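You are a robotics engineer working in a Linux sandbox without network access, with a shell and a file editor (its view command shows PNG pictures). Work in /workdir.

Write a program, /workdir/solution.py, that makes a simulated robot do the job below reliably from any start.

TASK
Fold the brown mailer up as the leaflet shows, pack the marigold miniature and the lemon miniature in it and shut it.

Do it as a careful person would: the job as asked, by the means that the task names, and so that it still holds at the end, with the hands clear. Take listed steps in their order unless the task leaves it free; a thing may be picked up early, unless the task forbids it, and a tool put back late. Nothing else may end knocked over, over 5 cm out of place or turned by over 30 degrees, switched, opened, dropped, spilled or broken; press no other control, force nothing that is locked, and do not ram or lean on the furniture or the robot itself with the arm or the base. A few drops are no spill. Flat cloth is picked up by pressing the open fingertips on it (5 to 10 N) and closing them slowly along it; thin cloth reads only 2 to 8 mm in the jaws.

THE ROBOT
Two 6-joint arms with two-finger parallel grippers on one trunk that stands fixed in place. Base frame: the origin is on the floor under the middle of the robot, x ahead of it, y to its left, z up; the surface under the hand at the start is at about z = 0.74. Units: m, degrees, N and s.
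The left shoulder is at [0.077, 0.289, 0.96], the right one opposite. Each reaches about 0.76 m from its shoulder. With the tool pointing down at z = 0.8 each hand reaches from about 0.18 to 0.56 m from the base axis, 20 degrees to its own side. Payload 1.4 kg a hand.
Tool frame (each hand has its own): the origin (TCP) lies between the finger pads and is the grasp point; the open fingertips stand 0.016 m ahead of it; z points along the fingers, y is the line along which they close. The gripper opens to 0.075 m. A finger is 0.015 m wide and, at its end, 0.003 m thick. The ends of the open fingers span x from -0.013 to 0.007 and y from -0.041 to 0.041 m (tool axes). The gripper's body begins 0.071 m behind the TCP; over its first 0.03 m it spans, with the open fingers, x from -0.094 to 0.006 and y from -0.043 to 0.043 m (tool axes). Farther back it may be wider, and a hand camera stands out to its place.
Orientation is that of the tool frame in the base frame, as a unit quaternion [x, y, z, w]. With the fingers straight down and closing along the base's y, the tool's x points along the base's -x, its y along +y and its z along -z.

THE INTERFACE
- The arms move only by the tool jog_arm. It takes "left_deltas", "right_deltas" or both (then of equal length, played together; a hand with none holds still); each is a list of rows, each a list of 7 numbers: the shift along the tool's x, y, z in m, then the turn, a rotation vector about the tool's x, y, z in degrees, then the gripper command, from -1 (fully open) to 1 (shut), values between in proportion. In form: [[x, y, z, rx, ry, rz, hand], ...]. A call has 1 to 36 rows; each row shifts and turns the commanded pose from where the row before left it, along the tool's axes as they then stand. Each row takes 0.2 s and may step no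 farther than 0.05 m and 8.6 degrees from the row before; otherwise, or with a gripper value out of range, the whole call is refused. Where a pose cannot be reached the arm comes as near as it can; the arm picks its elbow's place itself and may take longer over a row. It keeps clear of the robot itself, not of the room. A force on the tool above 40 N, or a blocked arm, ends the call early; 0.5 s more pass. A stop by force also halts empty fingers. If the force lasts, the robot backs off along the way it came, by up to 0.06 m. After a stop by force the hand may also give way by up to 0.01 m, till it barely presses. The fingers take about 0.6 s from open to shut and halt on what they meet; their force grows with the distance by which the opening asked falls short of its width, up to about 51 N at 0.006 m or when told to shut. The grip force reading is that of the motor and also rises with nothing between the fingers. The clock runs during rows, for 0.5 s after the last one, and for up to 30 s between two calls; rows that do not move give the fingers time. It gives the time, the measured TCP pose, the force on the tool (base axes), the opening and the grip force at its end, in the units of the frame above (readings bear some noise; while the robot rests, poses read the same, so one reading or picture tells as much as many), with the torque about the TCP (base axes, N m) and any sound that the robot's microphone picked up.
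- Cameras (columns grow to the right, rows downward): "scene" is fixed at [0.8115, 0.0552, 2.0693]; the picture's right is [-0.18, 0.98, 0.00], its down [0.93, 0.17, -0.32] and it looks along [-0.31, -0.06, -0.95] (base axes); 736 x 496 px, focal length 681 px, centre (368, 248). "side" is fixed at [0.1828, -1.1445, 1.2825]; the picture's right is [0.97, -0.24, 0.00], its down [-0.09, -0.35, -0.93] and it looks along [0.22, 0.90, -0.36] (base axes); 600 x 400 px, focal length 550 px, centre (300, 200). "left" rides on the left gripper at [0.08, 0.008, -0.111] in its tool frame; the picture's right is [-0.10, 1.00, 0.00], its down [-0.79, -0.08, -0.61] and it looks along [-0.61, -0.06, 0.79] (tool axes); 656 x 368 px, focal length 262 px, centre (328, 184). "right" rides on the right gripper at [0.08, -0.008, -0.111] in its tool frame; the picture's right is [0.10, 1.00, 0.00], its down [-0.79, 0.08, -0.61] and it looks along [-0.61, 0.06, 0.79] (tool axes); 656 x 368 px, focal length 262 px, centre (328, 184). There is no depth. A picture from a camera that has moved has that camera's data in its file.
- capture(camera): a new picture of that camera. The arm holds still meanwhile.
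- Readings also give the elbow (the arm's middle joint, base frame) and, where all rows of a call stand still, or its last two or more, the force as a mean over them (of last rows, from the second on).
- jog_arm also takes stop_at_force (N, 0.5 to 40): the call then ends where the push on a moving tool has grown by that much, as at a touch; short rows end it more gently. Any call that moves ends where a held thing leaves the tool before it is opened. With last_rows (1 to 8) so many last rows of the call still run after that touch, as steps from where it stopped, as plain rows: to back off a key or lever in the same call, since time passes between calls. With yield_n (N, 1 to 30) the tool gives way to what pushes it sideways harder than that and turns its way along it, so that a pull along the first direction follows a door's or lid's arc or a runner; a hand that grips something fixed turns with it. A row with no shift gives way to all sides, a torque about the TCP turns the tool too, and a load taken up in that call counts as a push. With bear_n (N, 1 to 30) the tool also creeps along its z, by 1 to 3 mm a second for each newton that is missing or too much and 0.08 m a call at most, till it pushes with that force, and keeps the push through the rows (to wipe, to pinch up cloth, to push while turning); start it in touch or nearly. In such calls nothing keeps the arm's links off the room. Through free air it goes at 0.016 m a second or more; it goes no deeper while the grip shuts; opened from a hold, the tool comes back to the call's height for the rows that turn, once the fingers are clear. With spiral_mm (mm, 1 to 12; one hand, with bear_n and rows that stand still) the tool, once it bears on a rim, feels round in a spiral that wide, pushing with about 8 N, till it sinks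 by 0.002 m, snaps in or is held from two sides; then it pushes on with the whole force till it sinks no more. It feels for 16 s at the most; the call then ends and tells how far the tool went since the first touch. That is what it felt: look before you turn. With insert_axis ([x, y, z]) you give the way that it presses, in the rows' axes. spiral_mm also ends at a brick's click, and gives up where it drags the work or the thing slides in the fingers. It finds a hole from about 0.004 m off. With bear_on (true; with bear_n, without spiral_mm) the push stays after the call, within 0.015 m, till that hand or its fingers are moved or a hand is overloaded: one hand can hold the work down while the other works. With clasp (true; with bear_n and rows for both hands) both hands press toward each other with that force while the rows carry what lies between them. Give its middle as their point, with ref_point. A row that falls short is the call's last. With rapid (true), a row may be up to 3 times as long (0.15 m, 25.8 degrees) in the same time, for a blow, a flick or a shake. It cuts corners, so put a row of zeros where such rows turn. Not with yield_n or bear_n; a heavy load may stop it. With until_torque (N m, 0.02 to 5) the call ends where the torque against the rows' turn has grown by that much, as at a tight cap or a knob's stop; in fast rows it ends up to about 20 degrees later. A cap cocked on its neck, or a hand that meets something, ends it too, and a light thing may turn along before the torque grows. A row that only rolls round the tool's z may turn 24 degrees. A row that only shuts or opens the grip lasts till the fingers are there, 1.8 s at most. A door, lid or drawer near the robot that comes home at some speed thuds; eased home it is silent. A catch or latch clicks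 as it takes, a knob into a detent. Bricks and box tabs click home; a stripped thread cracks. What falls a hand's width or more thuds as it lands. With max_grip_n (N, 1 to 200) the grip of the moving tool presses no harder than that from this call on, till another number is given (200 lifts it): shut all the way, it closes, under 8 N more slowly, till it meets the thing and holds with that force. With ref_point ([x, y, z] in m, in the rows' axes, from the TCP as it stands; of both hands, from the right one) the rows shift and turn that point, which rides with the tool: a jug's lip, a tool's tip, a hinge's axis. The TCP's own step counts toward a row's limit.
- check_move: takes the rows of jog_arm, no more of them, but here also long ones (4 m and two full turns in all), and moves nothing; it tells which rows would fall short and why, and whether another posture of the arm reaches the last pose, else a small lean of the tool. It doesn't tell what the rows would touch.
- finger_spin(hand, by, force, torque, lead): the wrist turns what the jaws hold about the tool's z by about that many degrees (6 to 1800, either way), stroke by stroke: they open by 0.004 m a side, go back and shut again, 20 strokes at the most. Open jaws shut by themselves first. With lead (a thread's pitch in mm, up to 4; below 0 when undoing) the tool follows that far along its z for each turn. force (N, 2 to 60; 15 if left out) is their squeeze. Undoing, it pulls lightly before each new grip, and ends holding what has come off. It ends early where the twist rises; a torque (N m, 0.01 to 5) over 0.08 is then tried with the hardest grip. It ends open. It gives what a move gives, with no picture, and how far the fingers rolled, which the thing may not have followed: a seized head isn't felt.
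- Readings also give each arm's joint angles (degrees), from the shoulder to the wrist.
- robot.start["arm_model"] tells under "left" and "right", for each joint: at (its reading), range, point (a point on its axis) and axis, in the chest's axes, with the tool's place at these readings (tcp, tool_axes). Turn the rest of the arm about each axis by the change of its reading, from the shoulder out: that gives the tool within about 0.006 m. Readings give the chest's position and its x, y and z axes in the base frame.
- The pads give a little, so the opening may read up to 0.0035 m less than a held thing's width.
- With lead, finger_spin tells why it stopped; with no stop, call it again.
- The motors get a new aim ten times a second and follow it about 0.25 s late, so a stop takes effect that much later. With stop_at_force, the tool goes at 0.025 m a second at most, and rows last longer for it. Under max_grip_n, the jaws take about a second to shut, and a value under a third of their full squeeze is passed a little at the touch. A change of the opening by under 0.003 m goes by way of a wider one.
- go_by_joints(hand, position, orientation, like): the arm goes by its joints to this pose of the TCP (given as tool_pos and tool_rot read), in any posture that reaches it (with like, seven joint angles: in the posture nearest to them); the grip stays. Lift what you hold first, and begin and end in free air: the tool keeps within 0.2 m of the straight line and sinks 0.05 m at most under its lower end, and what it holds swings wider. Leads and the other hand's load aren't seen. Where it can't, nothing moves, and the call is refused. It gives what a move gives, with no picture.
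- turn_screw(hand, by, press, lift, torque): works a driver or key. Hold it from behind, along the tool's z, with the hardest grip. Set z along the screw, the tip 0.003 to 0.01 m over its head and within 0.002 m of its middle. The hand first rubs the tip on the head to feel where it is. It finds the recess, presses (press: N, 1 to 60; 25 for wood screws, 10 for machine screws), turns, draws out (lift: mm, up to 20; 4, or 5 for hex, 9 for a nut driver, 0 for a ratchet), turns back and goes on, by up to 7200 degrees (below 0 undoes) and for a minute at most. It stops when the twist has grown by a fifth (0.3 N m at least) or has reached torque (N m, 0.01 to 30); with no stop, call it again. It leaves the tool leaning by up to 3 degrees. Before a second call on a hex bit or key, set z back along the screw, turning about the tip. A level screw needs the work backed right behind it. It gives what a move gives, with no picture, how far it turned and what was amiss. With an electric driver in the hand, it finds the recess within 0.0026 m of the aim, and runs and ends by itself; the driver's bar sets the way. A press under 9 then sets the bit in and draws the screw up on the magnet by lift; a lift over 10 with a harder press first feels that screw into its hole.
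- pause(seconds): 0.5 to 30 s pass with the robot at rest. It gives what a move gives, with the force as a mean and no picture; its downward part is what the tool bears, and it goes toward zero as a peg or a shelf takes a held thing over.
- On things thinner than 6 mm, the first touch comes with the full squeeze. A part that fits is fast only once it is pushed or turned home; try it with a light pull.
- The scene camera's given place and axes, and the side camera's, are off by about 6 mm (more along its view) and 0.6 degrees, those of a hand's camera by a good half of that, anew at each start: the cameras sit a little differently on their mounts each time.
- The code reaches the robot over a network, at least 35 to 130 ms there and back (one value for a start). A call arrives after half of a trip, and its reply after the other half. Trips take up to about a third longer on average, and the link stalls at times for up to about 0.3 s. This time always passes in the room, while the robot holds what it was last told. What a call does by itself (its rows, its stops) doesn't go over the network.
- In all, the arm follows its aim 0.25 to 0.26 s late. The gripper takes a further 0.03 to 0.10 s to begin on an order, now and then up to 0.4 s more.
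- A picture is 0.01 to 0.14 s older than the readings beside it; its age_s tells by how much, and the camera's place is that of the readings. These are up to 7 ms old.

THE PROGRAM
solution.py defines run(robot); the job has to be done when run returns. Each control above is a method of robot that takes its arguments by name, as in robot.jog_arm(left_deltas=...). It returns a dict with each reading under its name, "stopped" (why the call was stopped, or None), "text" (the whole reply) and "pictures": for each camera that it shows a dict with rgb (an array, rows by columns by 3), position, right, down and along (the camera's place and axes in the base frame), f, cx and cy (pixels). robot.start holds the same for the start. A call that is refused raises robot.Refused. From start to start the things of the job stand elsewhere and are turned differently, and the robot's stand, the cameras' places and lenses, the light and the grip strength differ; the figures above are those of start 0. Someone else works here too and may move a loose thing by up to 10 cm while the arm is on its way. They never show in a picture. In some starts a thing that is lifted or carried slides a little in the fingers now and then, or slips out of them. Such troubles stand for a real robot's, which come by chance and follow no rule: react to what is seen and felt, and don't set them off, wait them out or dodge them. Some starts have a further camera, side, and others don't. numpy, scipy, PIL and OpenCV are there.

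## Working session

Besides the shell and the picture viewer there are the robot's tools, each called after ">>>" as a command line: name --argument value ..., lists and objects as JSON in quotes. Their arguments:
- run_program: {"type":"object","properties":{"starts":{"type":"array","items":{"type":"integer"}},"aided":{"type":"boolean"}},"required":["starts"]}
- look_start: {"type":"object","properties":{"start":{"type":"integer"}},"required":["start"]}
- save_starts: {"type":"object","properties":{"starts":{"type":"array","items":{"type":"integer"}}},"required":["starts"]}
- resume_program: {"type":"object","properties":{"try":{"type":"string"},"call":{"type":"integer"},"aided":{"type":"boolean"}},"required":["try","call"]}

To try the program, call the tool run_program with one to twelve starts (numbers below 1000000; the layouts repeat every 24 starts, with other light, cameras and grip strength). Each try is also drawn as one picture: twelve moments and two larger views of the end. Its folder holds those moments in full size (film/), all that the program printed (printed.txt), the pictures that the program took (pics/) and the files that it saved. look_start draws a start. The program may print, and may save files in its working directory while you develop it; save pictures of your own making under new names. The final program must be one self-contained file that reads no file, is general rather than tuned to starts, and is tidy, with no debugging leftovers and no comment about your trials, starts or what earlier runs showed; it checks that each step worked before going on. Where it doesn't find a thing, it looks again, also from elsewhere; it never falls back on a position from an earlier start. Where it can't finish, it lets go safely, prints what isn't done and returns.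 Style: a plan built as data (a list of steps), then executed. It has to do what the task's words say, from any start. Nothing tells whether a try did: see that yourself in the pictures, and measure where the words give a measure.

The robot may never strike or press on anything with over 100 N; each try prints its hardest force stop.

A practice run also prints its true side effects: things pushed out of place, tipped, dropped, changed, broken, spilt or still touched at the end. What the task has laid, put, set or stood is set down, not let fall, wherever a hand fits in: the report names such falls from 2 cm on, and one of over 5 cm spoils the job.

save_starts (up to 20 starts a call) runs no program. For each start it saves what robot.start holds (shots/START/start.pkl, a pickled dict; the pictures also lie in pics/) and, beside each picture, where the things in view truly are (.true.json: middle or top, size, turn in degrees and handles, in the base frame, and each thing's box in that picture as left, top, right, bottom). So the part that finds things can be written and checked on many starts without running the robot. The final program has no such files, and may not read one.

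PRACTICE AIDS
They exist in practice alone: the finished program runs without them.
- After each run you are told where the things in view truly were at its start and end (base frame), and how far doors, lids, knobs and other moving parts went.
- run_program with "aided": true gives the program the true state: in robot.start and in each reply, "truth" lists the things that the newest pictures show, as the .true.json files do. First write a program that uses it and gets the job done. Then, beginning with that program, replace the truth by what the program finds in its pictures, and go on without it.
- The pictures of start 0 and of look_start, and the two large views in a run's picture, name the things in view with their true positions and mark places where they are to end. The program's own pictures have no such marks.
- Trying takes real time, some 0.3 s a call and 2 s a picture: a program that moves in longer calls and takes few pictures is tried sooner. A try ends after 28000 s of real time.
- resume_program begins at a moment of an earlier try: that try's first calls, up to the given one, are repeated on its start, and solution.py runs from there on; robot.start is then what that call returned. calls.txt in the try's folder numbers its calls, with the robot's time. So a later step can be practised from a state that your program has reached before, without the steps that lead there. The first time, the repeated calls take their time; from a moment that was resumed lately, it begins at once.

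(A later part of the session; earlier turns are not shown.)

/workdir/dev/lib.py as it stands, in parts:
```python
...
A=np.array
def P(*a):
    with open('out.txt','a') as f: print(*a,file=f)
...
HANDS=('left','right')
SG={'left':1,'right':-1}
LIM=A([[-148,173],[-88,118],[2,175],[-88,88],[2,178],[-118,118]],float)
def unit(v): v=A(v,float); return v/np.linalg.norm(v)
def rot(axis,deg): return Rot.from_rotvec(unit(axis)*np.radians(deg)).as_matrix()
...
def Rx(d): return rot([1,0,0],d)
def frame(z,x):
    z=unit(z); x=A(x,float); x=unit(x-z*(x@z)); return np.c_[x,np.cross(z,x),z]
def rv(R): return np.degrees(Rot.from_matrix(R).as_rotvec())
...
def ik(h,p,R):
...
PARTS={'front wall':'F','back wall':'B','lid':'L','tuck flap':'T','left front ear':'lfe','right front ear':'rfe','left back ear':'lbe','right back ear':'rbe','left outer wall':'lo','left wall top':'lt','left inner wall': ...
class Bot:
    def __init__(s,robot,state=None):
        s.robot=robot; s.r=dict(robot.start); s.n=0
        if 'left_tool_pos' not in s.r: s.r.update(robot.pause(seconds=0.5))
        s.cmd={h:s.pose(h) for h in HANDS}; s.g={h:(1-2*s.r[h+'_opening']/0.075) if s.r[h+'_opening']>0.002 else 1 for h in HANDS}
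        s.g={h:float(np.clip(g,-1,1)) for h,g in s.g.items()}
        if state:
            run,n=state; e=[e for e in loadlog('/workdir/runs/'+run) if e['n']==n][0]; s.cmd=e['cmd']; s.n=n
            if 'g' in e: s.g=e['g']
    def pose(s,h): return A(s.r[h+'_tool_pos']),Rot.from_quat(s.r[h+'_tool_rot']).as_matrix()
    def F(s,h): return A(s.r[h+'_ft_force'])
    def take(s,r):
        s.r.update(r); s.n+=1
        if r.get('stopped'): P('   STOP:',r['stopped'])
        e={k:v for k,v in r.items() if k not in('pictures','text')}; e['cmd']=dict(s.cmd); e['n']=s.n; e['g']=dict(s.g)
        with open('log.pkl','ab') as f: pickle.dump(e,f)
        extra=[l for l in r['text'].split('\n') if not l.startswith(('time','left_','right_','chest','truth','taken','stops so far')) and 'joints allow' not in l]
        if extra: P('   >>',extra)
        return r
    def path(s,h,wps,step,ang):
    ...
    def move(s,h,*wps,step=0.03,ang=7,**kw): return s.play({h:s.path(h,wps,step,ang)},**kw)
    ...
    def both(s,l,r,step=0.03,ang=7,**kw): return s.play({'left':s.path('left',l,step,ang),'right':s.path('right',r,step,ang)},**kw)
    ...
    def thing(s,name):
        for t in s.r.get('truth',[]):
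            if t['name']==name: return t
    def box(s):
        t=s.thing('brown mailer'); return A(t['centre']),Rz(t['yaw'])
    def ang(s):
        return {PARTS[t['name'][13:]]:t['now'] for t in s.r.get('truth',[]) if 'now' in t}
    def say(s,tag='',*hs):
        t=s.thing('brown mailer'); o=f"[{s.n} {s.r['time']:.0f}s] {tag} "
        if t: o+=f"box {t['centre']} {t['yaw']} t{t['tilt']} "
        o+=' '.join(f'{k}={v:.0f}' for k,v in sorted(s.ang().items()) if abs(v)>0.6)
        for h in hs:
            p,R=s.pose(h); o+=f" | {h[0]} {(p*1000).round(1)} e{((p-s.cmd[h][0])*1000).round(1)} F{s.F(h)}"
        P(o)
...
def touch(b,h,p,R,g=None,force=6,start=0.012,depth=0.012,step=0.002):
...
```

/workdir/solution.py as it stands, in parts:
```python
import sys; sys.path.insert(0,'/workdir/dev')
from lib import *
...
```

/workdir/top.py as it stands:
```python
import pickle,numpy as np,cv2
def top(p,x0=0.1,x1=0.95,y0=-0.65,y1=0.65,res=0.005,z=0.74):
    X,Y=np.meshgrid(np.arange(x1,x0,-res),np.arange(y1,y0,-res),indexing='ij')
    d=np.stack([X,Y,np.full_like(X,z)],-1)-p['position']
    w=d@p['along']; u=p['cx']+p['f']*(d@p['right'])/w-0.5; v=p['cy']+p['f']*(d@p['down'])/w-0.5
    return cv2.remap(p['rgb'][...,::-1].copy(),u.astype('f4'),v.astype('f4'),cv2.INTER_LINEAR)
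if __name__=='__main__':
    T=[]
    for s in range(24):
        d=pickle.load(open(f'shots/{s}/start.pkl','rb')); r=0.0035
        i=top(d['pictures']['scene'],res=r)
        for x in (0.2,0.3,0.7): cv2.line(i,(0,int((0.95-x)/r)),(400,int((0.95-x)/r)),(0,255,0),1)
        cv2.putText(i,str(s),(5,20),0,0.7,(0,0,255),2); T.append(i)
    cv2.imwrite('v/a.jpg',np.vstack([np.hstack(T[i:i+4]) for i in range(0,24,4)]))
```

View /workdir/v/a.jpg

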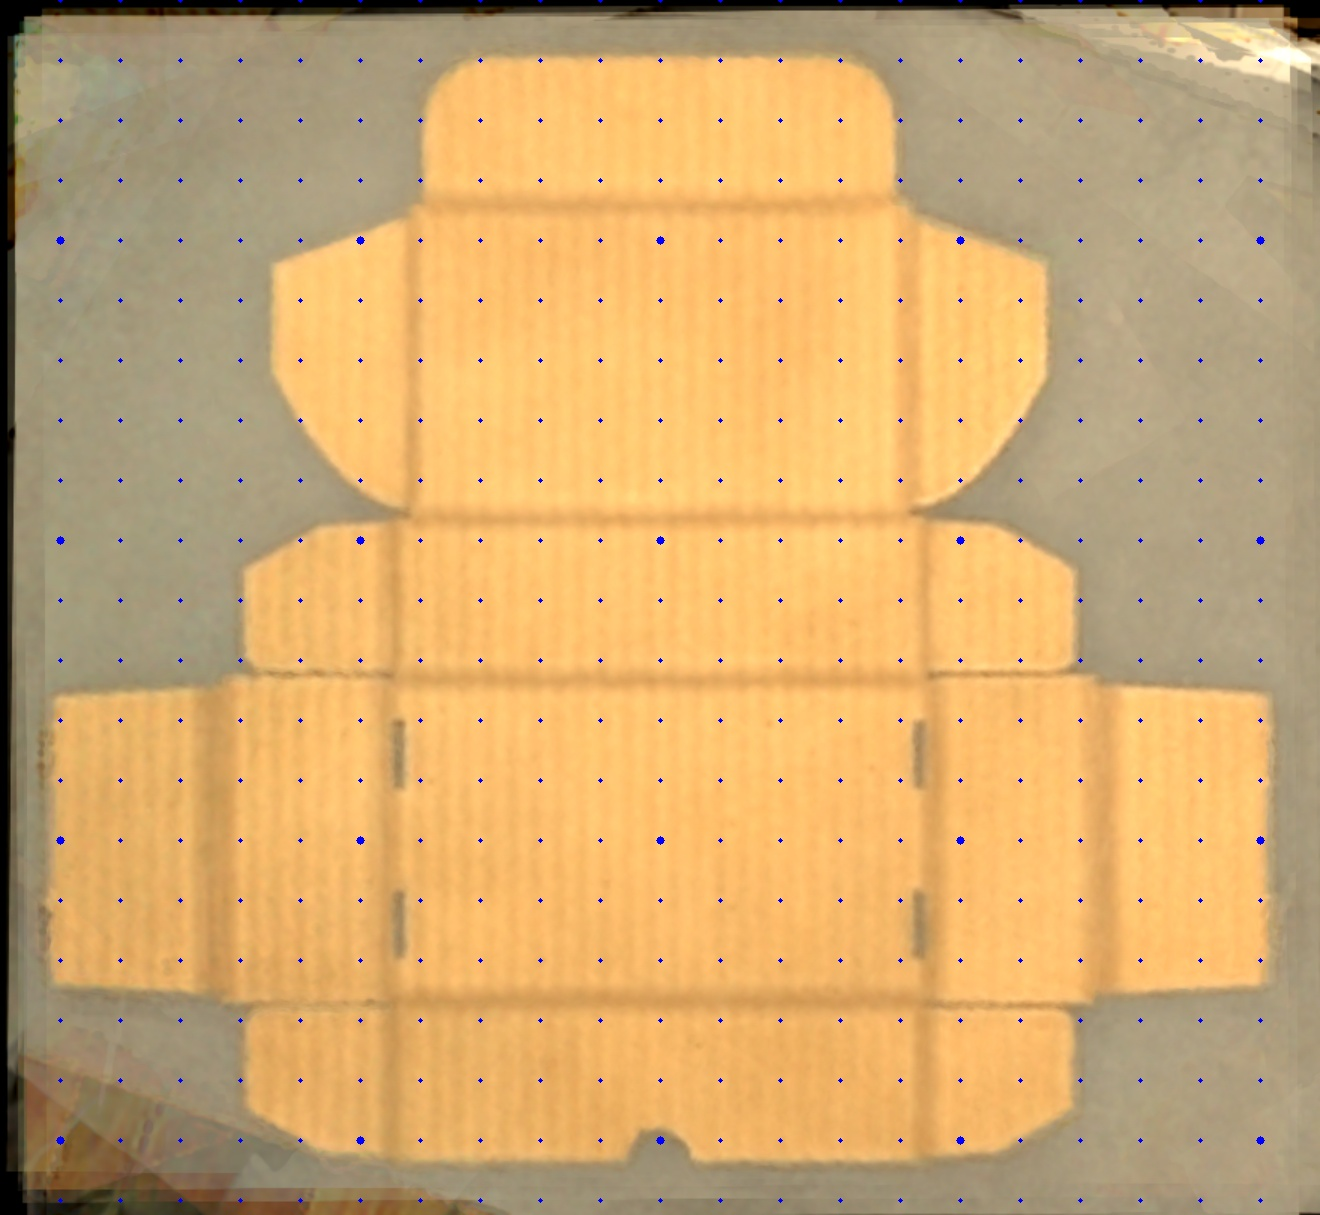

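```bash
cd /workdir; cat > dev/sim.py <<'E'
"offline stand-in for the robot: own arm + box model, for designing motions"
import numpy as np, mujoco, cv2, copy
from lib import *
def mir(P): return [(-u,v) for u,v in P]
def flip(P): return [(u,-v) for u,v in P]
def rect(u,v0,v1): return [(-u,v0),(u,v0),(u,v1),(-u,v1)]
EAR=[(88.3,55.5),(135,55.5),(138,59),(138,89.5),(112,104.5),(88.3,106.3)]
WING=[(82.4,109.5),(95,113),(106,121),(116,133),(123,144),(129,156),(129,192),(82.4,208.5)]
TUCK=[(-78.5,212.1),(78.5,212.1),(78.5,242),(73,255),(60,261),(-60,261),(-73,255),(-78.5,242)]
PAN={'base':(None,None,None,[(-90,-53),(90,-53),(90,53),(-90,53)],0),
 'F':('base',(0,-53.5),(-1,0),rect(88.3,-106.7,-53.5),176),'B':('base',(0,53.5),(1,0),rect(88.3,53.5,107.6),176),
 'L':('B',(0,107.6),(1,0),rect(82.4,107.6,212.1),165),'T':('L',(0,212.1),(1,0),TUCK,157)}
for s,k in((1,'r'),(-1,'l')):
    m=(lambda P:P) if s>0 else mir
    PAN[k+'fe']=('F',(s*88.3,0),(0,-s),m(flip(EAR)),51); PAN[k+'be']=('B',(s*88.3,0),(0,-s),m(EAR),51); PAN[k+'w']=('L',(s*82.4,0),(0,-s),m(WING),100)
    PAN[k+'o']=('base',(s*90.8,0),(0,-s),m([(90.8,-54.3),(144.9,-54.3),(144.9,54.3),(90.8,54.3)]),107)
    PAN[k+'t']=(k+'o',(s*144.9,0),(0,-s),m([(144.9,-52),(149.5,-51.3),(149.5,51.3),(144.9,52)]),104)
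    PAN[k+'i']=(k+'t',(s*149.5,0),(0,-s),m([(149.5,-51),(202.3,-48.5),(202.3,48.5),(149.5,51)]),102)
TH=1.5
FING=[(x,y,z) for z,x0,t in((16,-7,3),(-10,-24,7),(-71,-90,20)) for x in(x0,6) for y in(0,t)]
f=lambda P:' '.join('%.5f'%(x/1000) for p in P for x in p)
def xml(c,yaw,mu,minis):
    assets=''
    def body(n):
        nonlocal assets
        par,pv,ax,poly,ln=PAN[n]; assets+=f'<mesh name="{n}" vertex="{f([(u,v,z) for u,v in poly for z in(-TH/2,TH/2)])}"/>'
        j='<freejoint/>' if par is None else f'<joint name="{n}" pos="{f([(*pv,0)])}" axis="{ax[0]} {ax[1]} 0" range="-30 178" limited="true" armature="4e-6" damping="{ln*1.5e-5}" frictionloss="{ln*5e-5}"/>'
        at=f'pos="{c[0]} {c[1]} {0.74+TH/2000}" euler="0 0 {yaw}"' if par is None else ''
        return f'<body name="{n}" {at}>{j}<geom name="{n}" type="mesh" mesh="{n}" density="330" friction="{mu}"/>'+''.join(body(k) for k in PAN if PAN[k][0]==n)+'</body>'
    box=body('base'); arms=''; act=''
    for s in(1,-1): assets+=f'<mesh name="fing{s}" vertex="{f([(x,s*y,z) for x,y,z in FING])}"/>'
    for h in HANDS:
        s=SG[h]; ct='contype="2" conaffinity="1"'; G='gravcomp="1"'; I=lambda m:f'<inertial pos="0 0 0.05" mass="{m}" diaginertia="0.002 0.002 0.002"/>'
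        J=lambda i,ax,fr:f'<joint name="{h}{i}" axis="{ax}" frictionloss="{fr}" armature="0.03"/>'
        fing=''.join(f'<body {G}><joint name="{h}f{k}" type="slide" axis="0 {k} 0" armature="0.3" damping="30"/><geom name="{h[0]}.fing{k}" type="mesh" mesh="fing{k}" mass="0.03" friction="0.9" {ct}/></body>' for k in(1,-1))
        arms+=f'''<body pos="0.06 {s*0.3} 0.96" {G}>{J(0,f"0 0 {-s}",0.4)}{I(0.2)}<body pos="0.02 0 0" {G}>{J(1,"0 1 0",0.5)}{I(0.8)}<geom name="{h[0]}.upper" type="capsule" fromto="0 0 0 0 0 0.264" size="0.035" {ct}/>
<body pos="0 0 0.264" {G}>{J(2,"0 1 0",0.5)}{I(0.6)}<geom name="{h[0]}.fore" type="capsule" fromto="-0.06 0 0 -0.06 0 0.245" size="0.033" {ct}/>
<body pos="-0.06 0 0.245" {G}>{J(3,"0 1 0",0.2)}{I(0.3)}<geom name="{h[0]}.j4" type="capsule" fromto="0 0 0 0 0 0.07" size="0.033" {ct}/><geom name="{h[0]}.j5" type="capsule" fromto="0 0 0.0733 -0.055 0 0.0733" size="0.03" {ct}/>
<body pos="0 0 0.0733" {G}>{J(4,f"{-s} 0 0",0.08)}{I(0.2)}<body {G}>{J(5,f"0 0 {-s}",0.05)}{I(0.3)}<body name="{h}" pos="0.044 0 0.167" {G}><body name="{h}true" {G}>{I(0.01)}
<geom name="{h[0]}.slab" type="box" pos="-0.044 0 -0.086" size="0.05 0.043 0.015" {ct}/><geom name="{h[0]}.motor" type="cylinder" pos="-0.044 0 -0.14" size="0.032 0.04" {ct}/>
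<geom name="{h[0]}.cam" type="box" pos="0.086 {s*0.008} -0.119" size="0.012 0.012 0.012" {ct}/><geom name="{h[0]}.stalk" type="capsule" fromto="-0.02 0 -0.125 0.08 {s*0.008} -0.122" size="0.004" {ct}/>{fing}</body></body></body></body></body></body></body></body>'''
        act+=''.join(f'<position joint="{h}{i}" kp="{kp}" kv="{kv}"/>' for i,(kp,kv) in enumerate(((80,5),(200,10),(200,10),(25,1.5),(15,1),(12,1))))
        act+=''.join(f'<position name="{h}f{k}" joint="{h}f{k}" kp="17000" forcerange="-51 51"/>' for k in(1,-1))
    ms=''.join(f'<body name="m{i}" pos="{p[0]} {p[1]} 0.748" euler="0 0 {p[2]}"><freejoint/><geom name="m{i}" type="box" size="0.026 0.037 0.008" mass="0.03" friction="0.6"/></body>' for i,p in enumerate(minis))
    eq=''.join(f'<joint name="lock{k}" joint1="{k}" polycoef="1.5708 0 0 0 0" active="false"/>' for k in('ro','rt','ri','lo','lt','li'))
    return f'''<mujoco><option timestep="0.001" integrator="implicitfast" cone="elliptic" impratio="5"/><default><geom solref="0.003 1" solimp="0.97 0.995 0.0005"/></default><asset>{assets}</asset>
<worldbody><geom name="table" type="plane" size="2 2 1" pos="0 0 0.74" friction="0.4" conaffinity="3"/>{box}{ms}{arms}</worldbody><actuator>{act}</actuator><equality>{eq}</equality></mujoco>'''
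NAME={v:k for k,v in PARTS.items()}
class Fake:
    class Refused(Exception): pass
    def __init__(s,c=(0.41,0.0),yaw=-90,seed=None,ang=None,err=1.0,minis=()):
        rng=np.random.default_rng(seed); s.rng=rng; e=0 if seed is None else err
        s.m=m=mujoco.MjModel.from_xml_string(xml(c,yaw,0.45+e*rng.uniform(-.1,.15),minis)); s.d=d=mujoco.MjData(m)
        s.K=[k for k in PAN if k!='base']; s.qa=A([m.joint(k).qposadr[0] for k in s.K]); s.ji=A([m.joint(k).id for k in s.K]); s.ln=A([PAN[k][4] for k in s.K])/1000
        s.mx=np.zeros(len(s.K)); s.th0=np.zeros(len(s.K)); s.ratio=0.555*(1+e*rng.uniform(-.05,.05)); s.cmd={}; s.g={}; s.touch={}; s.gap=(9,''); s.snaps=[]; s.marg=(999,)
        for k,a in (ang or {}).items():
            i=s.K.index(k); s.mx[i]=a/s.ratio+7 if a>0 else 0; s.th0[i]=a; d.qpos[s.qa[i]]=np.radians(a)
        s.aq={h:A([m.joint(h+str(i)).qposadr[0] for i in range(6)]) for h in HANDS}; s.av={h:A([m.joint(h+str(i)).dofadr[0] for i in range(6)]) for h in HANDS}
        for n,h in enumerate(HANDS):
            s.cmd[h]=(A([0.3,SG[h]*0.35,0.97]),D); s.g[h]=1; q=s.q(h,*s.cmd[h]); d.qpos[s.aq[h]]=q; d.ctrl[8*n:8*n+6]=q
            m.body(h+'true').pos[:]=e*rng.normal(size=3)*[0.002,0.002,0.001]; m.body(h+'true').quat[:]=np.roll(Rot.from_rotvec(e*rng.normal(size=3)*0.04).as_quat(),1)
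        s.aim=d.ctrl.copy(); s.run(0.3); s.start=s.reply()
    def q(s,h,p,R):
        q,mg=ik(h,p,R); s.marg=min(s.marg,(round(float(mg)),h[0],*[int(x) for x in q])); q=np.clip(q,LIM[:,0],LIM[:,1]); q[4]-=90; return np.radians(q)
    def crease(s):
        a=np.degrees(s.d.qpos[s.qa]); s.mx=np.maximum(s.mx,a); mx=np.maximum(s.mx,10); top=np.maximum(0,s.ratio*(mx-7)*np.clip((mx-10)/5,0,1)); w=mx-top
        s.th0=np.clip(s.th0,a-w,a+w); s.th0=np.minimum(s.th0,top); s.m.jnt_stiffness[s.ji]=0.8*s.ln*(1+0.002*mx)/np.radians(w); s.m.qpos_spring[s.qa]=np.radians(s.th0)
        A_=dict(zip(s.K,a))
        for n,k in enumerate('rl'):
            if abs(A_[k+'o']-90)<7 and abs(A_[k+'o']+A_[k+'t']+A_[k+'i']-270)<4 and A_[k+'t']>55: s.d.eq_active[3*n:3*n+3]=1
    def run(s,T):
        m,d=s.m,s.d
        for i in range(int(round(T/0.005))):
            k=np.tile([0.035]*6+[0.03]*2,2); d.ctrl[:]+=(s.aim-d.ctrl)*k; s.crease(); mujoco.mj_step(m,d,5)
            if i%10==0:
                for j,c in enumerate(d.contact):
                    a,b=m.geom(c.geom1).name,m.geom(c.geom2).name
                    if '.' in a or '.' in b:
                        F=np.zeros(6); mujoco.mj_contactForce(m,d,j,F); key=':'.join(sorted((a,b),key=lambda x:'.' not in x)).replace('fing1','f').replace('fing-1','f'); s.touch[key]=max(s.touch.get(key,0),F[0])
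    def hands_gap(s):
        G={h:[i for i in range(s.m.ngeom) if s.m.geom(i).name.startswith(h+'.')] for h in 'lr'}
        return min((round(1000*mujoco.mj_geomDistance(s.m,s.d,a,b,0.12,None)),s.m.geom(a).name+'/'+s.m.geom(b).name) for a in G['l'] for b in G['r'])
    def jog_arm(s,left_deltas=None,right_deltas=None,max_grip_n=None,**kw):
        rows={h:r for h,r in(('left',left_deltas),('right',right_deltas)) if r}
        for h in rows:
            if max_grip_n:
                for k in(1,-1): s.m.actuator(f'{h}f{k}').forcerange[0]=-min(51,max_grip_n)
        for i in range(len(next(iter(rows.values())))):
            for half in(0,1):
                for h,r in rows.items():
                    p,R=s.cmd[h]; x=A(r[i]); n=8*HANDS.index(h); t=0.5+half/2
                    c=(p+R@x[:3]*t,R@Rot.from_rotvec(np.radians(x[3:6])*t).as_matrix()); s.aim[n:n+6]=s.q(h,*c); s.aim[n+6:n+8]=0.0375*(1-x[6])/2-(0.003 if x[6]>=1 else 0)*(s.opening(h)>0.0005)
                    if half: s.cmd[h]=c
                s.run(0.1)
            g=s.hands_gap(); s.gap=min(s.gap,g) if s.gap[1] else g
        s.run(0.5); return s.reply()
    def opening(s,h): return float(sum(s.d.joint(f'{h}f{k}').qpos[0] for k in(1,-1)))
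    def pause(s,seconds): s.run(seconds); return s.reply()
    def capture(s,camera): r=s.reply(); r['pictures']={camera:None}; return r
    def reply(s):
        m,d=s.m,s.d; r={'time':d.time,'stopped':None,'text':'','pictures':{}}
        for n,h in enumerate(HANDS):
            b=d.body(h); r[h+'_tool_pos']=b.xpos.copy(); r[h+'_tool_rot']=np.roll(b.xquat,-1); r[h+'_opening']=max(0,s.opening(h)); r[h+'_grasp_force']=abs(d.actuator_force[8*n+6])
            Jp,Jr=np.zeros((3,m.nv)),np.zeros((3,m.nv)); mujoco.mj_jacBody(m,d,Jp,Jr,b.id); J=np.vstack([Jp,Jr])[:,s.av[h]]
            r[h+'_ft_force']=-np.linalg.lstsq(J.T,d.actuator_force[8*n:8*n+6],rcond=1e-3)[0][:3].round(1)
        b=d.body('base'); R=b.xmat.reshape(3,3)
        r['truth']=[{'name':'brown mailer','centre':[round(float(x),4) for x in b.xpos],'yaw':round(float(np.degrees(np.arctan2(R[1,0],R[0,0]))),1),'tilt':round(float(np.degrees(np.arccos(min(1,R[2,2])))))}]
        r['truth']+=[{'name':'brown mailer '+NAME[k],'now':round(float(np.degrees(d.qpos[q])),1)} for k,q in zip(s.K,s.qa)]
        return r
    def report(s):
        o=' '.join(f'{k}={v:.0f}' for k,v in s.touch.items())+f' | gap{s.gap[0]} lim{s.marg}'; s.touch={}; s.gap=(9,''); s.marg=(999,); return o
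    def shapes(s):
        from scipy.spatial import ConvexHull
        m,d=s.m,s.d; out=[]
        for i in range(m.ngeom):
            g=m.geom(i); t=g.type[0]; z=g.size
            if t==0 or g.name[2:] in('upper',): continue
            if t==7: k=g.dataid[0]; V=m.mesh_vert[m.mesh_vertadr[k]:m.mesh_vertadr[k]+m.mesh_vertnum[k]]
            elif t==6: V=A([[a,b,c] for a in(-1,1) for b in(-1,1) for c in(-1,1)])*z
            else: V=A([[z[0]*np.cos(a),z[0]*np.sin(a),c*z[1]] for a in np.arange(10)*0.628 for c in(-1,1)])
            V=V@d.geom_xmat[i].reshape(3,3).T+d.geom_xpos[i]; H=ConvexHull(V)
            out.append((V,H.simplices,H.equations[:,:3],(150,90,80) if g.name[:2]=='l.' else (80,130,80) if g.name[:2]=='r.' else (200,200,255) if g.name[0]=='m' else (110,170,220)))
        return out
    def shot(s,tag=''): s.snaps.append((tag,s.shapes(),s.d.body('base').xpos.copy()))
    def sheet(s,path='/workdir/v/a.jpg',views=((-25,35),),cols=4,size=360,span=0.46,only=None):
        T=[]
        for tag,sh,c in (s.snaps if only is None else [s.snaps[i] for i in only]):
            for az,el in views:
                a,e=np.radians([az,el]); al=A([np.cos(a)*np.cos(e),-np.sin(a)*np.cos(e),-np.sin(e)]); rt=unit(np.cross(al,[0,0,1])); dn=np.cross(al,rt)
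                im=np.full((size,size,3),235,'u1'); Z=np.full((size,size),9.0)
                for V,S,N,col in sh:
                    Q=(V-c-[0.02,0,0.06])@np.c_[rt,dn,al]; px=Q[:,:2]*size/span+size/2
                    for tri,n in zip(S,N):
                        if n@al>-1e-3: continue
                        x0,y0=np.clip(px[tri].min(0).astype(int),0,size); x1,y1=np.clip(px[tri].max(0).astype(int)+2,0,size)
                        if x1<=x0 or y1<=y0: continue
                        mk=np.zeros((y1-y0,x1-x0),'u1'); cv2.fillConvexPoly(mk,((px[tri]-[x0,y0])*16).astype('i4'),1,shift=4)
                        try: w=np.linalg.solve(np.c_[px[tri],np.ones(3)],Q[tri,2])
                        except Exception: continue
                        zz=np.clip(w[0]*np.arange(x0,x1)[None]+w[1]*np.arange(y0,y1)[:,None]+w[2],Q[tri,2].min(),Q[tri,2].max()); k=(mk>0)&(zz<Z[y0:y1,x0:x1])
                        Z[y0:y1,x0:x1][k]=zz[k]; im[y0:y1,x0:x1][k]=np.clip(A(col)*(0.75+0.35*(n@unit([-0.5,-0.3,0.8]))),0,255)
                im[np.abs(cv2.Laplacian(np.minimum(Z,1),cv2.CV_64F))>0.004]=40; cv2.putText(im,tag,(4,14),0,0.45,(0,0,200),1); T.append(im)
        T+=[T[0]*0]*(-len(T)%cols); cv2.imwrite(path,np.vstack([np.hstack(T[i:i+cols]) for i in range(0,len(T),cols)]))
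E
mkdir -p off; cat > off/t0.py <<'E'
import sys,os; sys.path.insert(0,'/workdir/dev'); os.chdir('/workdir/off')
from sim import *
import lib,time; lib.P=print
t=time.time(); r=Fake(c=(0.407,0.022),yaw=-76); b=Bot(r); c,B=b.box(); c[2]=0.74
W=lambda u,v,z:c+B@A([u,v,z])/1000
RL=frame([0.0,-0.75,-1],[-0.3,0.9,0])
touch(b,'left',W(-35,30,10),RL,g=1,force=24); b.say('hold','left'); print(r.report())
E=B;o=W(55,-106.7,0)
def tip(d,z,be=-10):
    R=E@Rx(be)@frame([0,0,-1],[1,0,0]); sy=np.sign(R[:,1]@E[:,1])
    return (o+E@A([0,d,z])/1000-R@A([0,sy*0.003,0.016]),R,1)
for d in (0,10,20,25,30): b.move('right',tip(d,40),tip(d,8)); r.report(); b.move('right',tip(d,8)); print(d,r.hands_gap())
b.move('right',tip(13,8,-20)); print(r.hands_gap()); r.shot('a')
print(r.d.time,time.time()-t); r.sheet(views=((-25,35),(80,10),(0,89)),cols=3)
E
python off/t0.py
```

```text
   >> ['']
   >> ['']
   >> ['']
   >> ['']
   >> ['']
[5 6s] hold box [0.4072, 0.0216, 0.7407] -76.0 t0  | l [429.3  63.1 757.9] e[ 1.6 -0.2 18.4] F[-4.5  7.2 20.3]
l.f:base=19 | gap120 lim(15, 'l', -9, 3, 103, 73, 90, -9)
   >> ['']
   >> ['']
0 (33, 'l.slab/r.j5')
   >> ['']
   >> ['']
10 (0, 'l.fing-1/r.fing1')
   >> ['']
   >> ['']
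20 (0, 'l.fing-1/r.slab')
   >> ['']
   >> ['']
25 (8, 'l.slab/r.j5')
   >> ['']
   >> ['']
30 (4, 'l.slab/r.j5')
   >> ['']
(-14, 'l.slab/r.j5')
19.900000000001338 4.380713224411011
```

View /workdir/v/a.jpg

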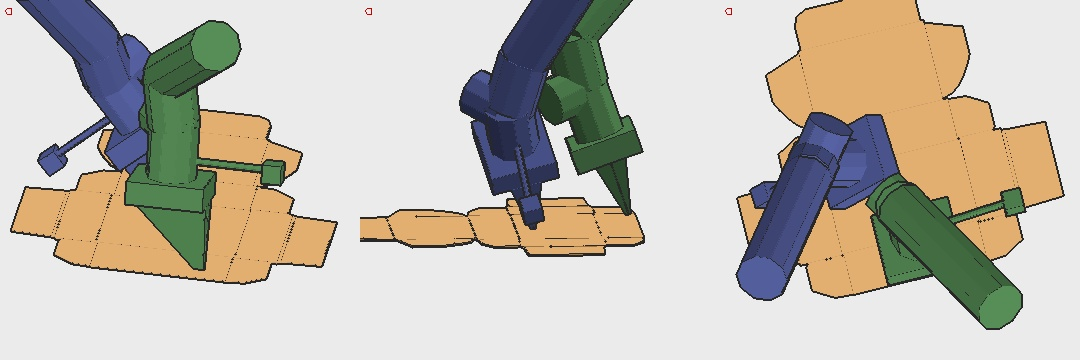

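```bash
cd /workdir; python - <<'E'
import re
s=open('dev/sim.py').read()
s=s.replace("((80,5),(200,10),(200,10),(25,1.5),(15,1),(12,1))","((100,5),(300,12),(300,12),(35,2),(20,1),(12,1))")
s=s.replace("round(1000*mujoco.mj_geomDistance(s.m,s.d,a,b,0.12,None))","round(1000*(mujoco.mj_geomDistance(s.m,s.d,a,b,0.12,None) or 0.12))")
open('dev/sim.py','w').write(s)
s=open('dev/lib.py').read()
s=s.replace("if not l.startswith(","if l and not l.startswith(")
open('dev/lib.py','w').write(s)
E
python top.py
```

```text
(no output)
```

View /workdir/v/a.jpg

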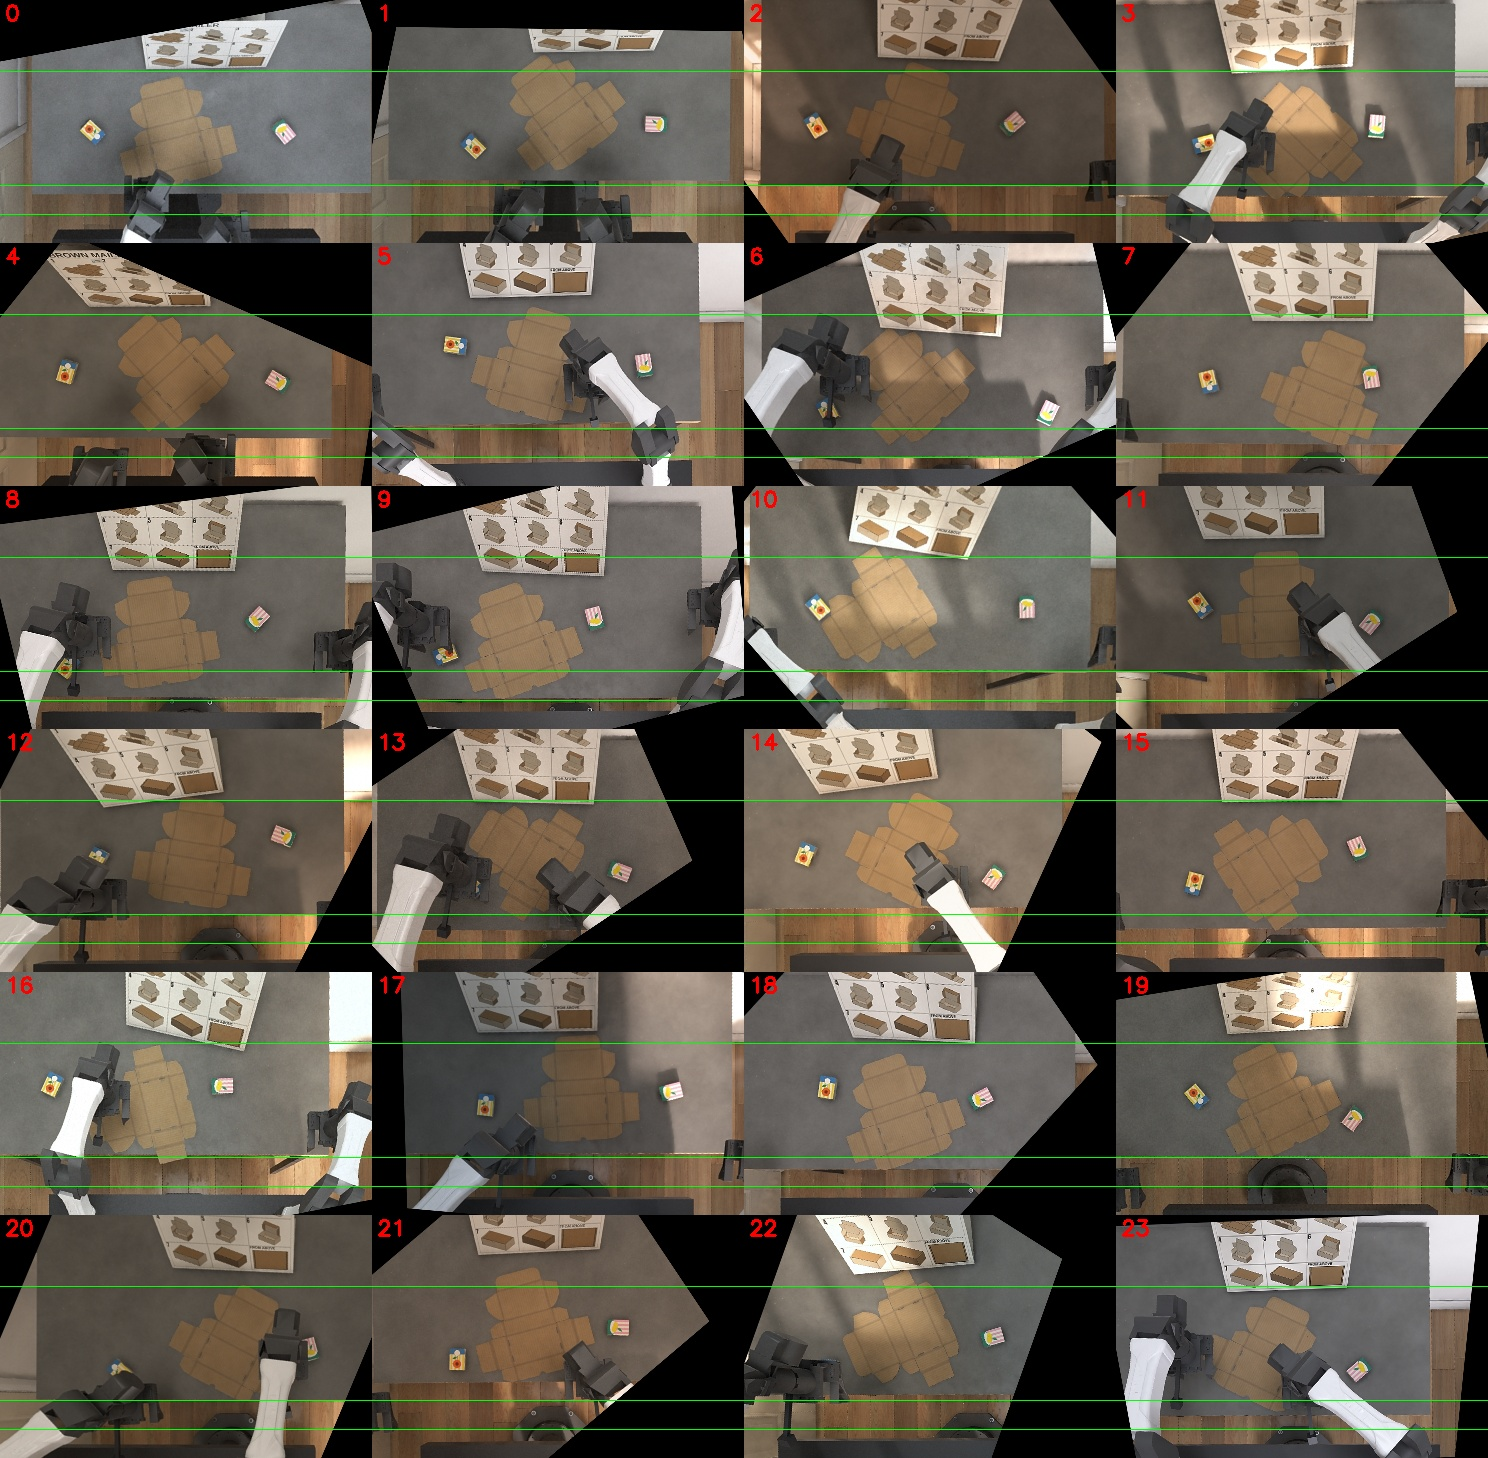

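```bash
cd /workdir; cat > dev/mot.py <<'E'
from lib import *
import lib
cs=lambda d:(np.cos(np.radians(d)),np.sin(np.radians(d)))
def att(lu,lv,head):
    t=np.hypot(lu,lv); R=frame([0,0,-1],[*cs(head),0])
    return rot([-lv,lu,0],t)@R if t else R
OTHER={'left':'right','right':'left'}
class M:
    "motions in the box frame; u and lean are given for the right hand and mirrored for the left"
    def __init__(s,b,fake=None): s.b=b; s.fake=fake; s.look()
    def look(s): s.c,s.B=s.b.box(); s.c[2]=0.74
    def W(s,h,u,v,z,lu=0,lv=0,head=-90,op=0,y=0):
        k=-SG[h]; R=s.B@att(k*lu,lv,head if k>0 else 180-head)
        return s.c+s.B@A([k*u,v,z])/1000-R@A([0,k*y,16])/1000,R,1-2*op/75
    def mv(s,h,*w,step=0.02,ang=7,**kw): return s.b.move(h,*[s.W(h,*x) for x in w],step=step,ang=ang,**kw)
    def mv2(s,l,r,step=0.02,**kw): return s.b.both([s.W('left',*x) for x in l],[s.W('right',*x) for x in r],step=step,**kw)
    def press(s,h,w,force,z0=0):
        b=s.b; u,v=w[:2]; z=z0+3; s.mv(h,(u,v,z0+25,*w[2:]),(u,v,z0+8,*w[2:]))
        for i in range(8):
            s.mv(h,(u,v,z,*w[2:])); f=b.F(h)[2]
            if f>force: break
            z-=2 if f<4 and force<6 else max(1,min(8,(force+1-max(f,3))/1.8))
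        return z
    def log(s,tag,*hs):
        b=s.b; a=b.ang(); c,B=b.box(); d=1000*s.B.T@(c-s.c)
        o=f"[{b.n} {b.r['time']:.0f}s] {tag}: "+' '.join(f'{k}={v:.0f}' for k,v in sorted(a.items()) if abs(v)>1.5)+' | box %.0f %.0f %.0f t%.0f'%(d[0],d[1],rv(s.B.T@B)[2],b.thing('brown mailer')['tilt'])
        for h in hs: o+=' e%s F%s'%((1000*s.B.T@(b.pose(h)[0]-b.cmd[h][0])).round().astype(int),(s.B.T@b.F(h)).round().astype(int))
        if s.fake: o+='  '+s.fake.report(); s.fake.shot(tag)
        lib.P(o)
def arc(v0,r,th,sg=-1): return v0+sg*r*cs(th)[0],r*cs(th)[1]
def A1(m):
    far=np.clip((m.c[0]-0.36)/0.13,0,1)
    HB=(10,88,38,-5-15*far,-60)
    m.mv2([(*HB[:2],90,*HB[2:])],[(30,-118,70,0,10,0)],step=0.04)
    m.press('left',HB,20,1.5); m.log('hold back','left')
    z0=m.press('right',(30,-119,0,10,0),4.5)
    m.mv('right',(30,-110+15,z0,0,10,0),step=0.005); m.log('edge','right')
    m.mv('right',(30,-95,z0+6,0,10,0),(30,-95,z0+12,0,10,0),step=0.002); m.log('lift','right')
    m.mv('right',*[(30,*arc(53.5,149,t),0,10,0) for t in(10,20,30)],step=0.008); m.log('30','right')
    m.mv('right',*[(30,*arc(53.5,149,t),0,10,0) for t in(40,50,58)],step=0.012); m.log('58','right')
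    m.mv('right',(30,*arc(53.5,150,40),0,10,0),(30,*arc(53.5,158,28),0,5,0),(40,-130,85,0,0,0)); m.log('let go')
    m.mv('left',(*HB[:2],15,*HB[2:]),step=0.004); m.mv('left',(HB[0]+30,HB[1],130,*HB[2:])); m.log('free'); m.look()
def A2(m):
    far=np.clip((m.c[0]-0.36)/0.13,0,1)
    HF=(25,-86,35,0,-45); O=(45,-20-10*far,-75)
    m.mv2([(40,-60,130,*HF[2:]),(*HF[:2],40,*HF[2:])],[(150,-60,130,20,0,-45),(170,150,60,*O),(150,170,22,*O)],step=0.04)
    m.press('left',HF,18,1.5); m.log('hold front','left')
    m.mv('right',(95,170,22,*O)); m.log('under')
    def pt(f,b,r=130):
        v,z=arc(-53.5,107,f,1); dv,dz=arc(0,r,f+b,1); return (95,v+dv,z+dz,*O)
    m.mv('right',pt(3,18),pt(10,22),pt(20,24),pt(30,25)); m.log('30','right')
    m.mv('right',pt(40,25),pt(48,25)); m.log('48','right')
    m.mv('right',pt(35,20),pt(20,16),pt(8,14)); m.log('down')
    m.mv('left',(*HF[:2],12,*HF[2:]),step=0.004); m.mv('left',(*HF[:2],50,*HF[2:])); m.log('free'); m.look()
def A3(m):
    far=np.clip((m.c[0]-0.36)/0.13,0,1)
    H=(72,-35,52,-5,-60); O=(45,-20-10*far,-75)
    m.mv('left',(*H[:2],45,*H[2:])); m.press('left',H,15,1.5); m.log('hold base','left')
    def pt(t,r,u,*o): return (u,*arc(53.5,r,t,1),*o)
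    m.mv('right',pt(25,125,90,*O),pt(45,120,85,*O),pt(65,115,80,45,-10,-80)); m.log('65','right')
    m.mv('right',pt(85,105,70,42,0,-85),pt(105,95,65,38,5,-85),pt(122,88,60,32,8,-85),pt(138,82,55,25,8,-85)); m.log('138','right')
    m.mv('left',(H[0]+5,H[1],10,*H[2:]),(H[0]+90,H[1],60,*H[2:])); m.log('holder out')
    m.mv('right',pt(150,78,55,18,5,-85),pt(162,76,55,15,0,-85),step=0.01); m.log('162','right')
    m.mv('right',pt(145,80,60,25,8,-85),pt(120,90,70,35,5,-85),pt(95,100,85,42,0,-85),pt(68,105,100,45,-5,-85),pt(68,105,190,45,-5,-85)); m.log('up'); m.look()
E
cat > off/t.py <<'E'
import sys,os; sys.path.insert(0,'/workdir/dev'); os.chdir('/workdir/off')
from sim import *
import lib,mot; lib.P=print
a=dict(x=0.41,y=0,seed=None,ang=None,only=None,views=((-25,35),),cols=4,size=330,span=0.46,err=1,minis=())
for s in sys.argv[2:]: k,v=s.split('=',1); a[k]=eval(v)
if os.path.exists('log.pkl'): os.remove('log.pkl')
r=Fake(c=(a['x'],a['y']),seed=a['seed'],ang=a['ang'],err=a['err'],minis=a['minis']); m=mot.M(Bot(r),r)
for st in sys.argv[1].split(','):
    n,*arg=st.split(':'); getattr(mot,n)(m,*arg)
if a['only']!=0: r.sheet(views=a['views'],only=a['only'],cols=a['cols'],size=a['size'],span=a['span'])
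E
python off/t.py A1,A2,A3 only=[4,9,10,14,15,16,17,18]
```

```text
[10 10s] hold back:  | box 3 2 -0 t0 e[ 7  6 23] F[-5 -3 19]  l.f:B=19 | gap52 lim(15, 'l', -9, 3, 103, 73, 90, -9)
[16 16s] edge:  | box 3 2 -0 t0 e[  0 -15   4] F[ 2 -7  6]  l.f:B=18 r.f:table=9 | gap57 lim(30, 'r', 49, 39, 88, 57, 82, -40)
[17 18s] lift: B=2 | box 3 2 -0 t2 e[ -1 -11  -1] F[ 0 -4 -1]  r.f:table=6 l.f:B=15 r.f:F=5 | gap61 lim(36, 'r', 47, 48, 86, 51, 82, -42)
[18 21s] 30:  | box 3 3 -0 t0 e[-2 -1 -1] F[ 1 -2 -1]  r.f:F=4 l.f:B=18 | gap27 lim(23, 'r', 45, 45, 76, 65, 82, -44)
[19 23s] 58:  | box 3 3 -0 t0 e[-2 -1  0] F[ 6 -8 -3]  l.f:B=15 | gap21 lim(4, 'r', 41, 53, 49, 84, 83, -49)
[20 25s] let go:  | box 3 3 -0 t0  l.f:B=14 | gap24 lim(6, 'r', 41, 51, 53, 81, 83, -48)
[22 29s] free:  | box -6 -4 0 t0  l.f:B=14 | gap78 lim(52, 'l', 20, 41, 76, 36, 59, -2)
[26 35s] hold front:  | box 0 0 0 t0 e[1 0 8] F[-7 -2 18]  l.f:F=17 | gap51 lim(38, 'r', 49, 26, 102, 49, 87, -33)
[27 36s] under:  | box 1 0 0 t0  l.f:F=16 | gap120 lim(47, 'r', 4, 57, 80, 9, 48, 2)
[28 38s] 30:  | box 1 0 0 t0 e[0 2 0] F[ 0  3 -1]  l.f:F=13 | gap120 lim(50, 'r', 10, 39, 86, 16, 52, 8)
[29 40s] 48:  | box 1 0 0 t0 e[0 2 0] F[0 4 0]  l.f:F=11 | gap120 lim(51, 'r', 11, 26, 95, 19, 53, 9)
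[30 42s] down:  | box 1 0 0 t0  l.f:F=10 | gap120 lim(50, 'r', 10, 38, 86, 17, 52, 8)
[32 45s] free:  | box -2 -0 -0 t0  l.f:F=9 | gap120 lim(52, 'l', 33, 33, 122, 2, 61, -5)
[41 52s] hold base:  | box 3 1 0 t0 e[ 6  1 15] F[-4  0 15]  l.f:base=14 | gap120 lim(40, 'l', 14, 32, 123, 0, 42, -4)
[42 54s] 65:  | box 3 1 0 t0 e[1 2 0] F[ 1 -5 -1]  l.f:base=14 | gap120 lim(47, 'r', 12, 45, 80, 30, 49, 11)
[43 56s] 138:  | box 3 1 0 t0 e[1 1 1] F[1 1 1]  l.f:base=13 | gap120 lim(40, 'r', 19, 46, 80, 47, 56, 16)
[44 58s] holder out:  | box -2 -0 -0 t0  l.f:base=12 | gap120 lim(36, 'l', 0, 30, 120, 22, 38, -27)
[45 59s] 162:  | box -2 -0 -0 t0 e[1 0 0] F[-1  5  0]   | gap120 lim(42, 'r', 24, 47, 83, 46, 65, 20)
[46 62s] up:  | box -2 -0 -0 t0   | gap120 lim(36, 'r', -1, 50, 72, 51, 44, -4)
```

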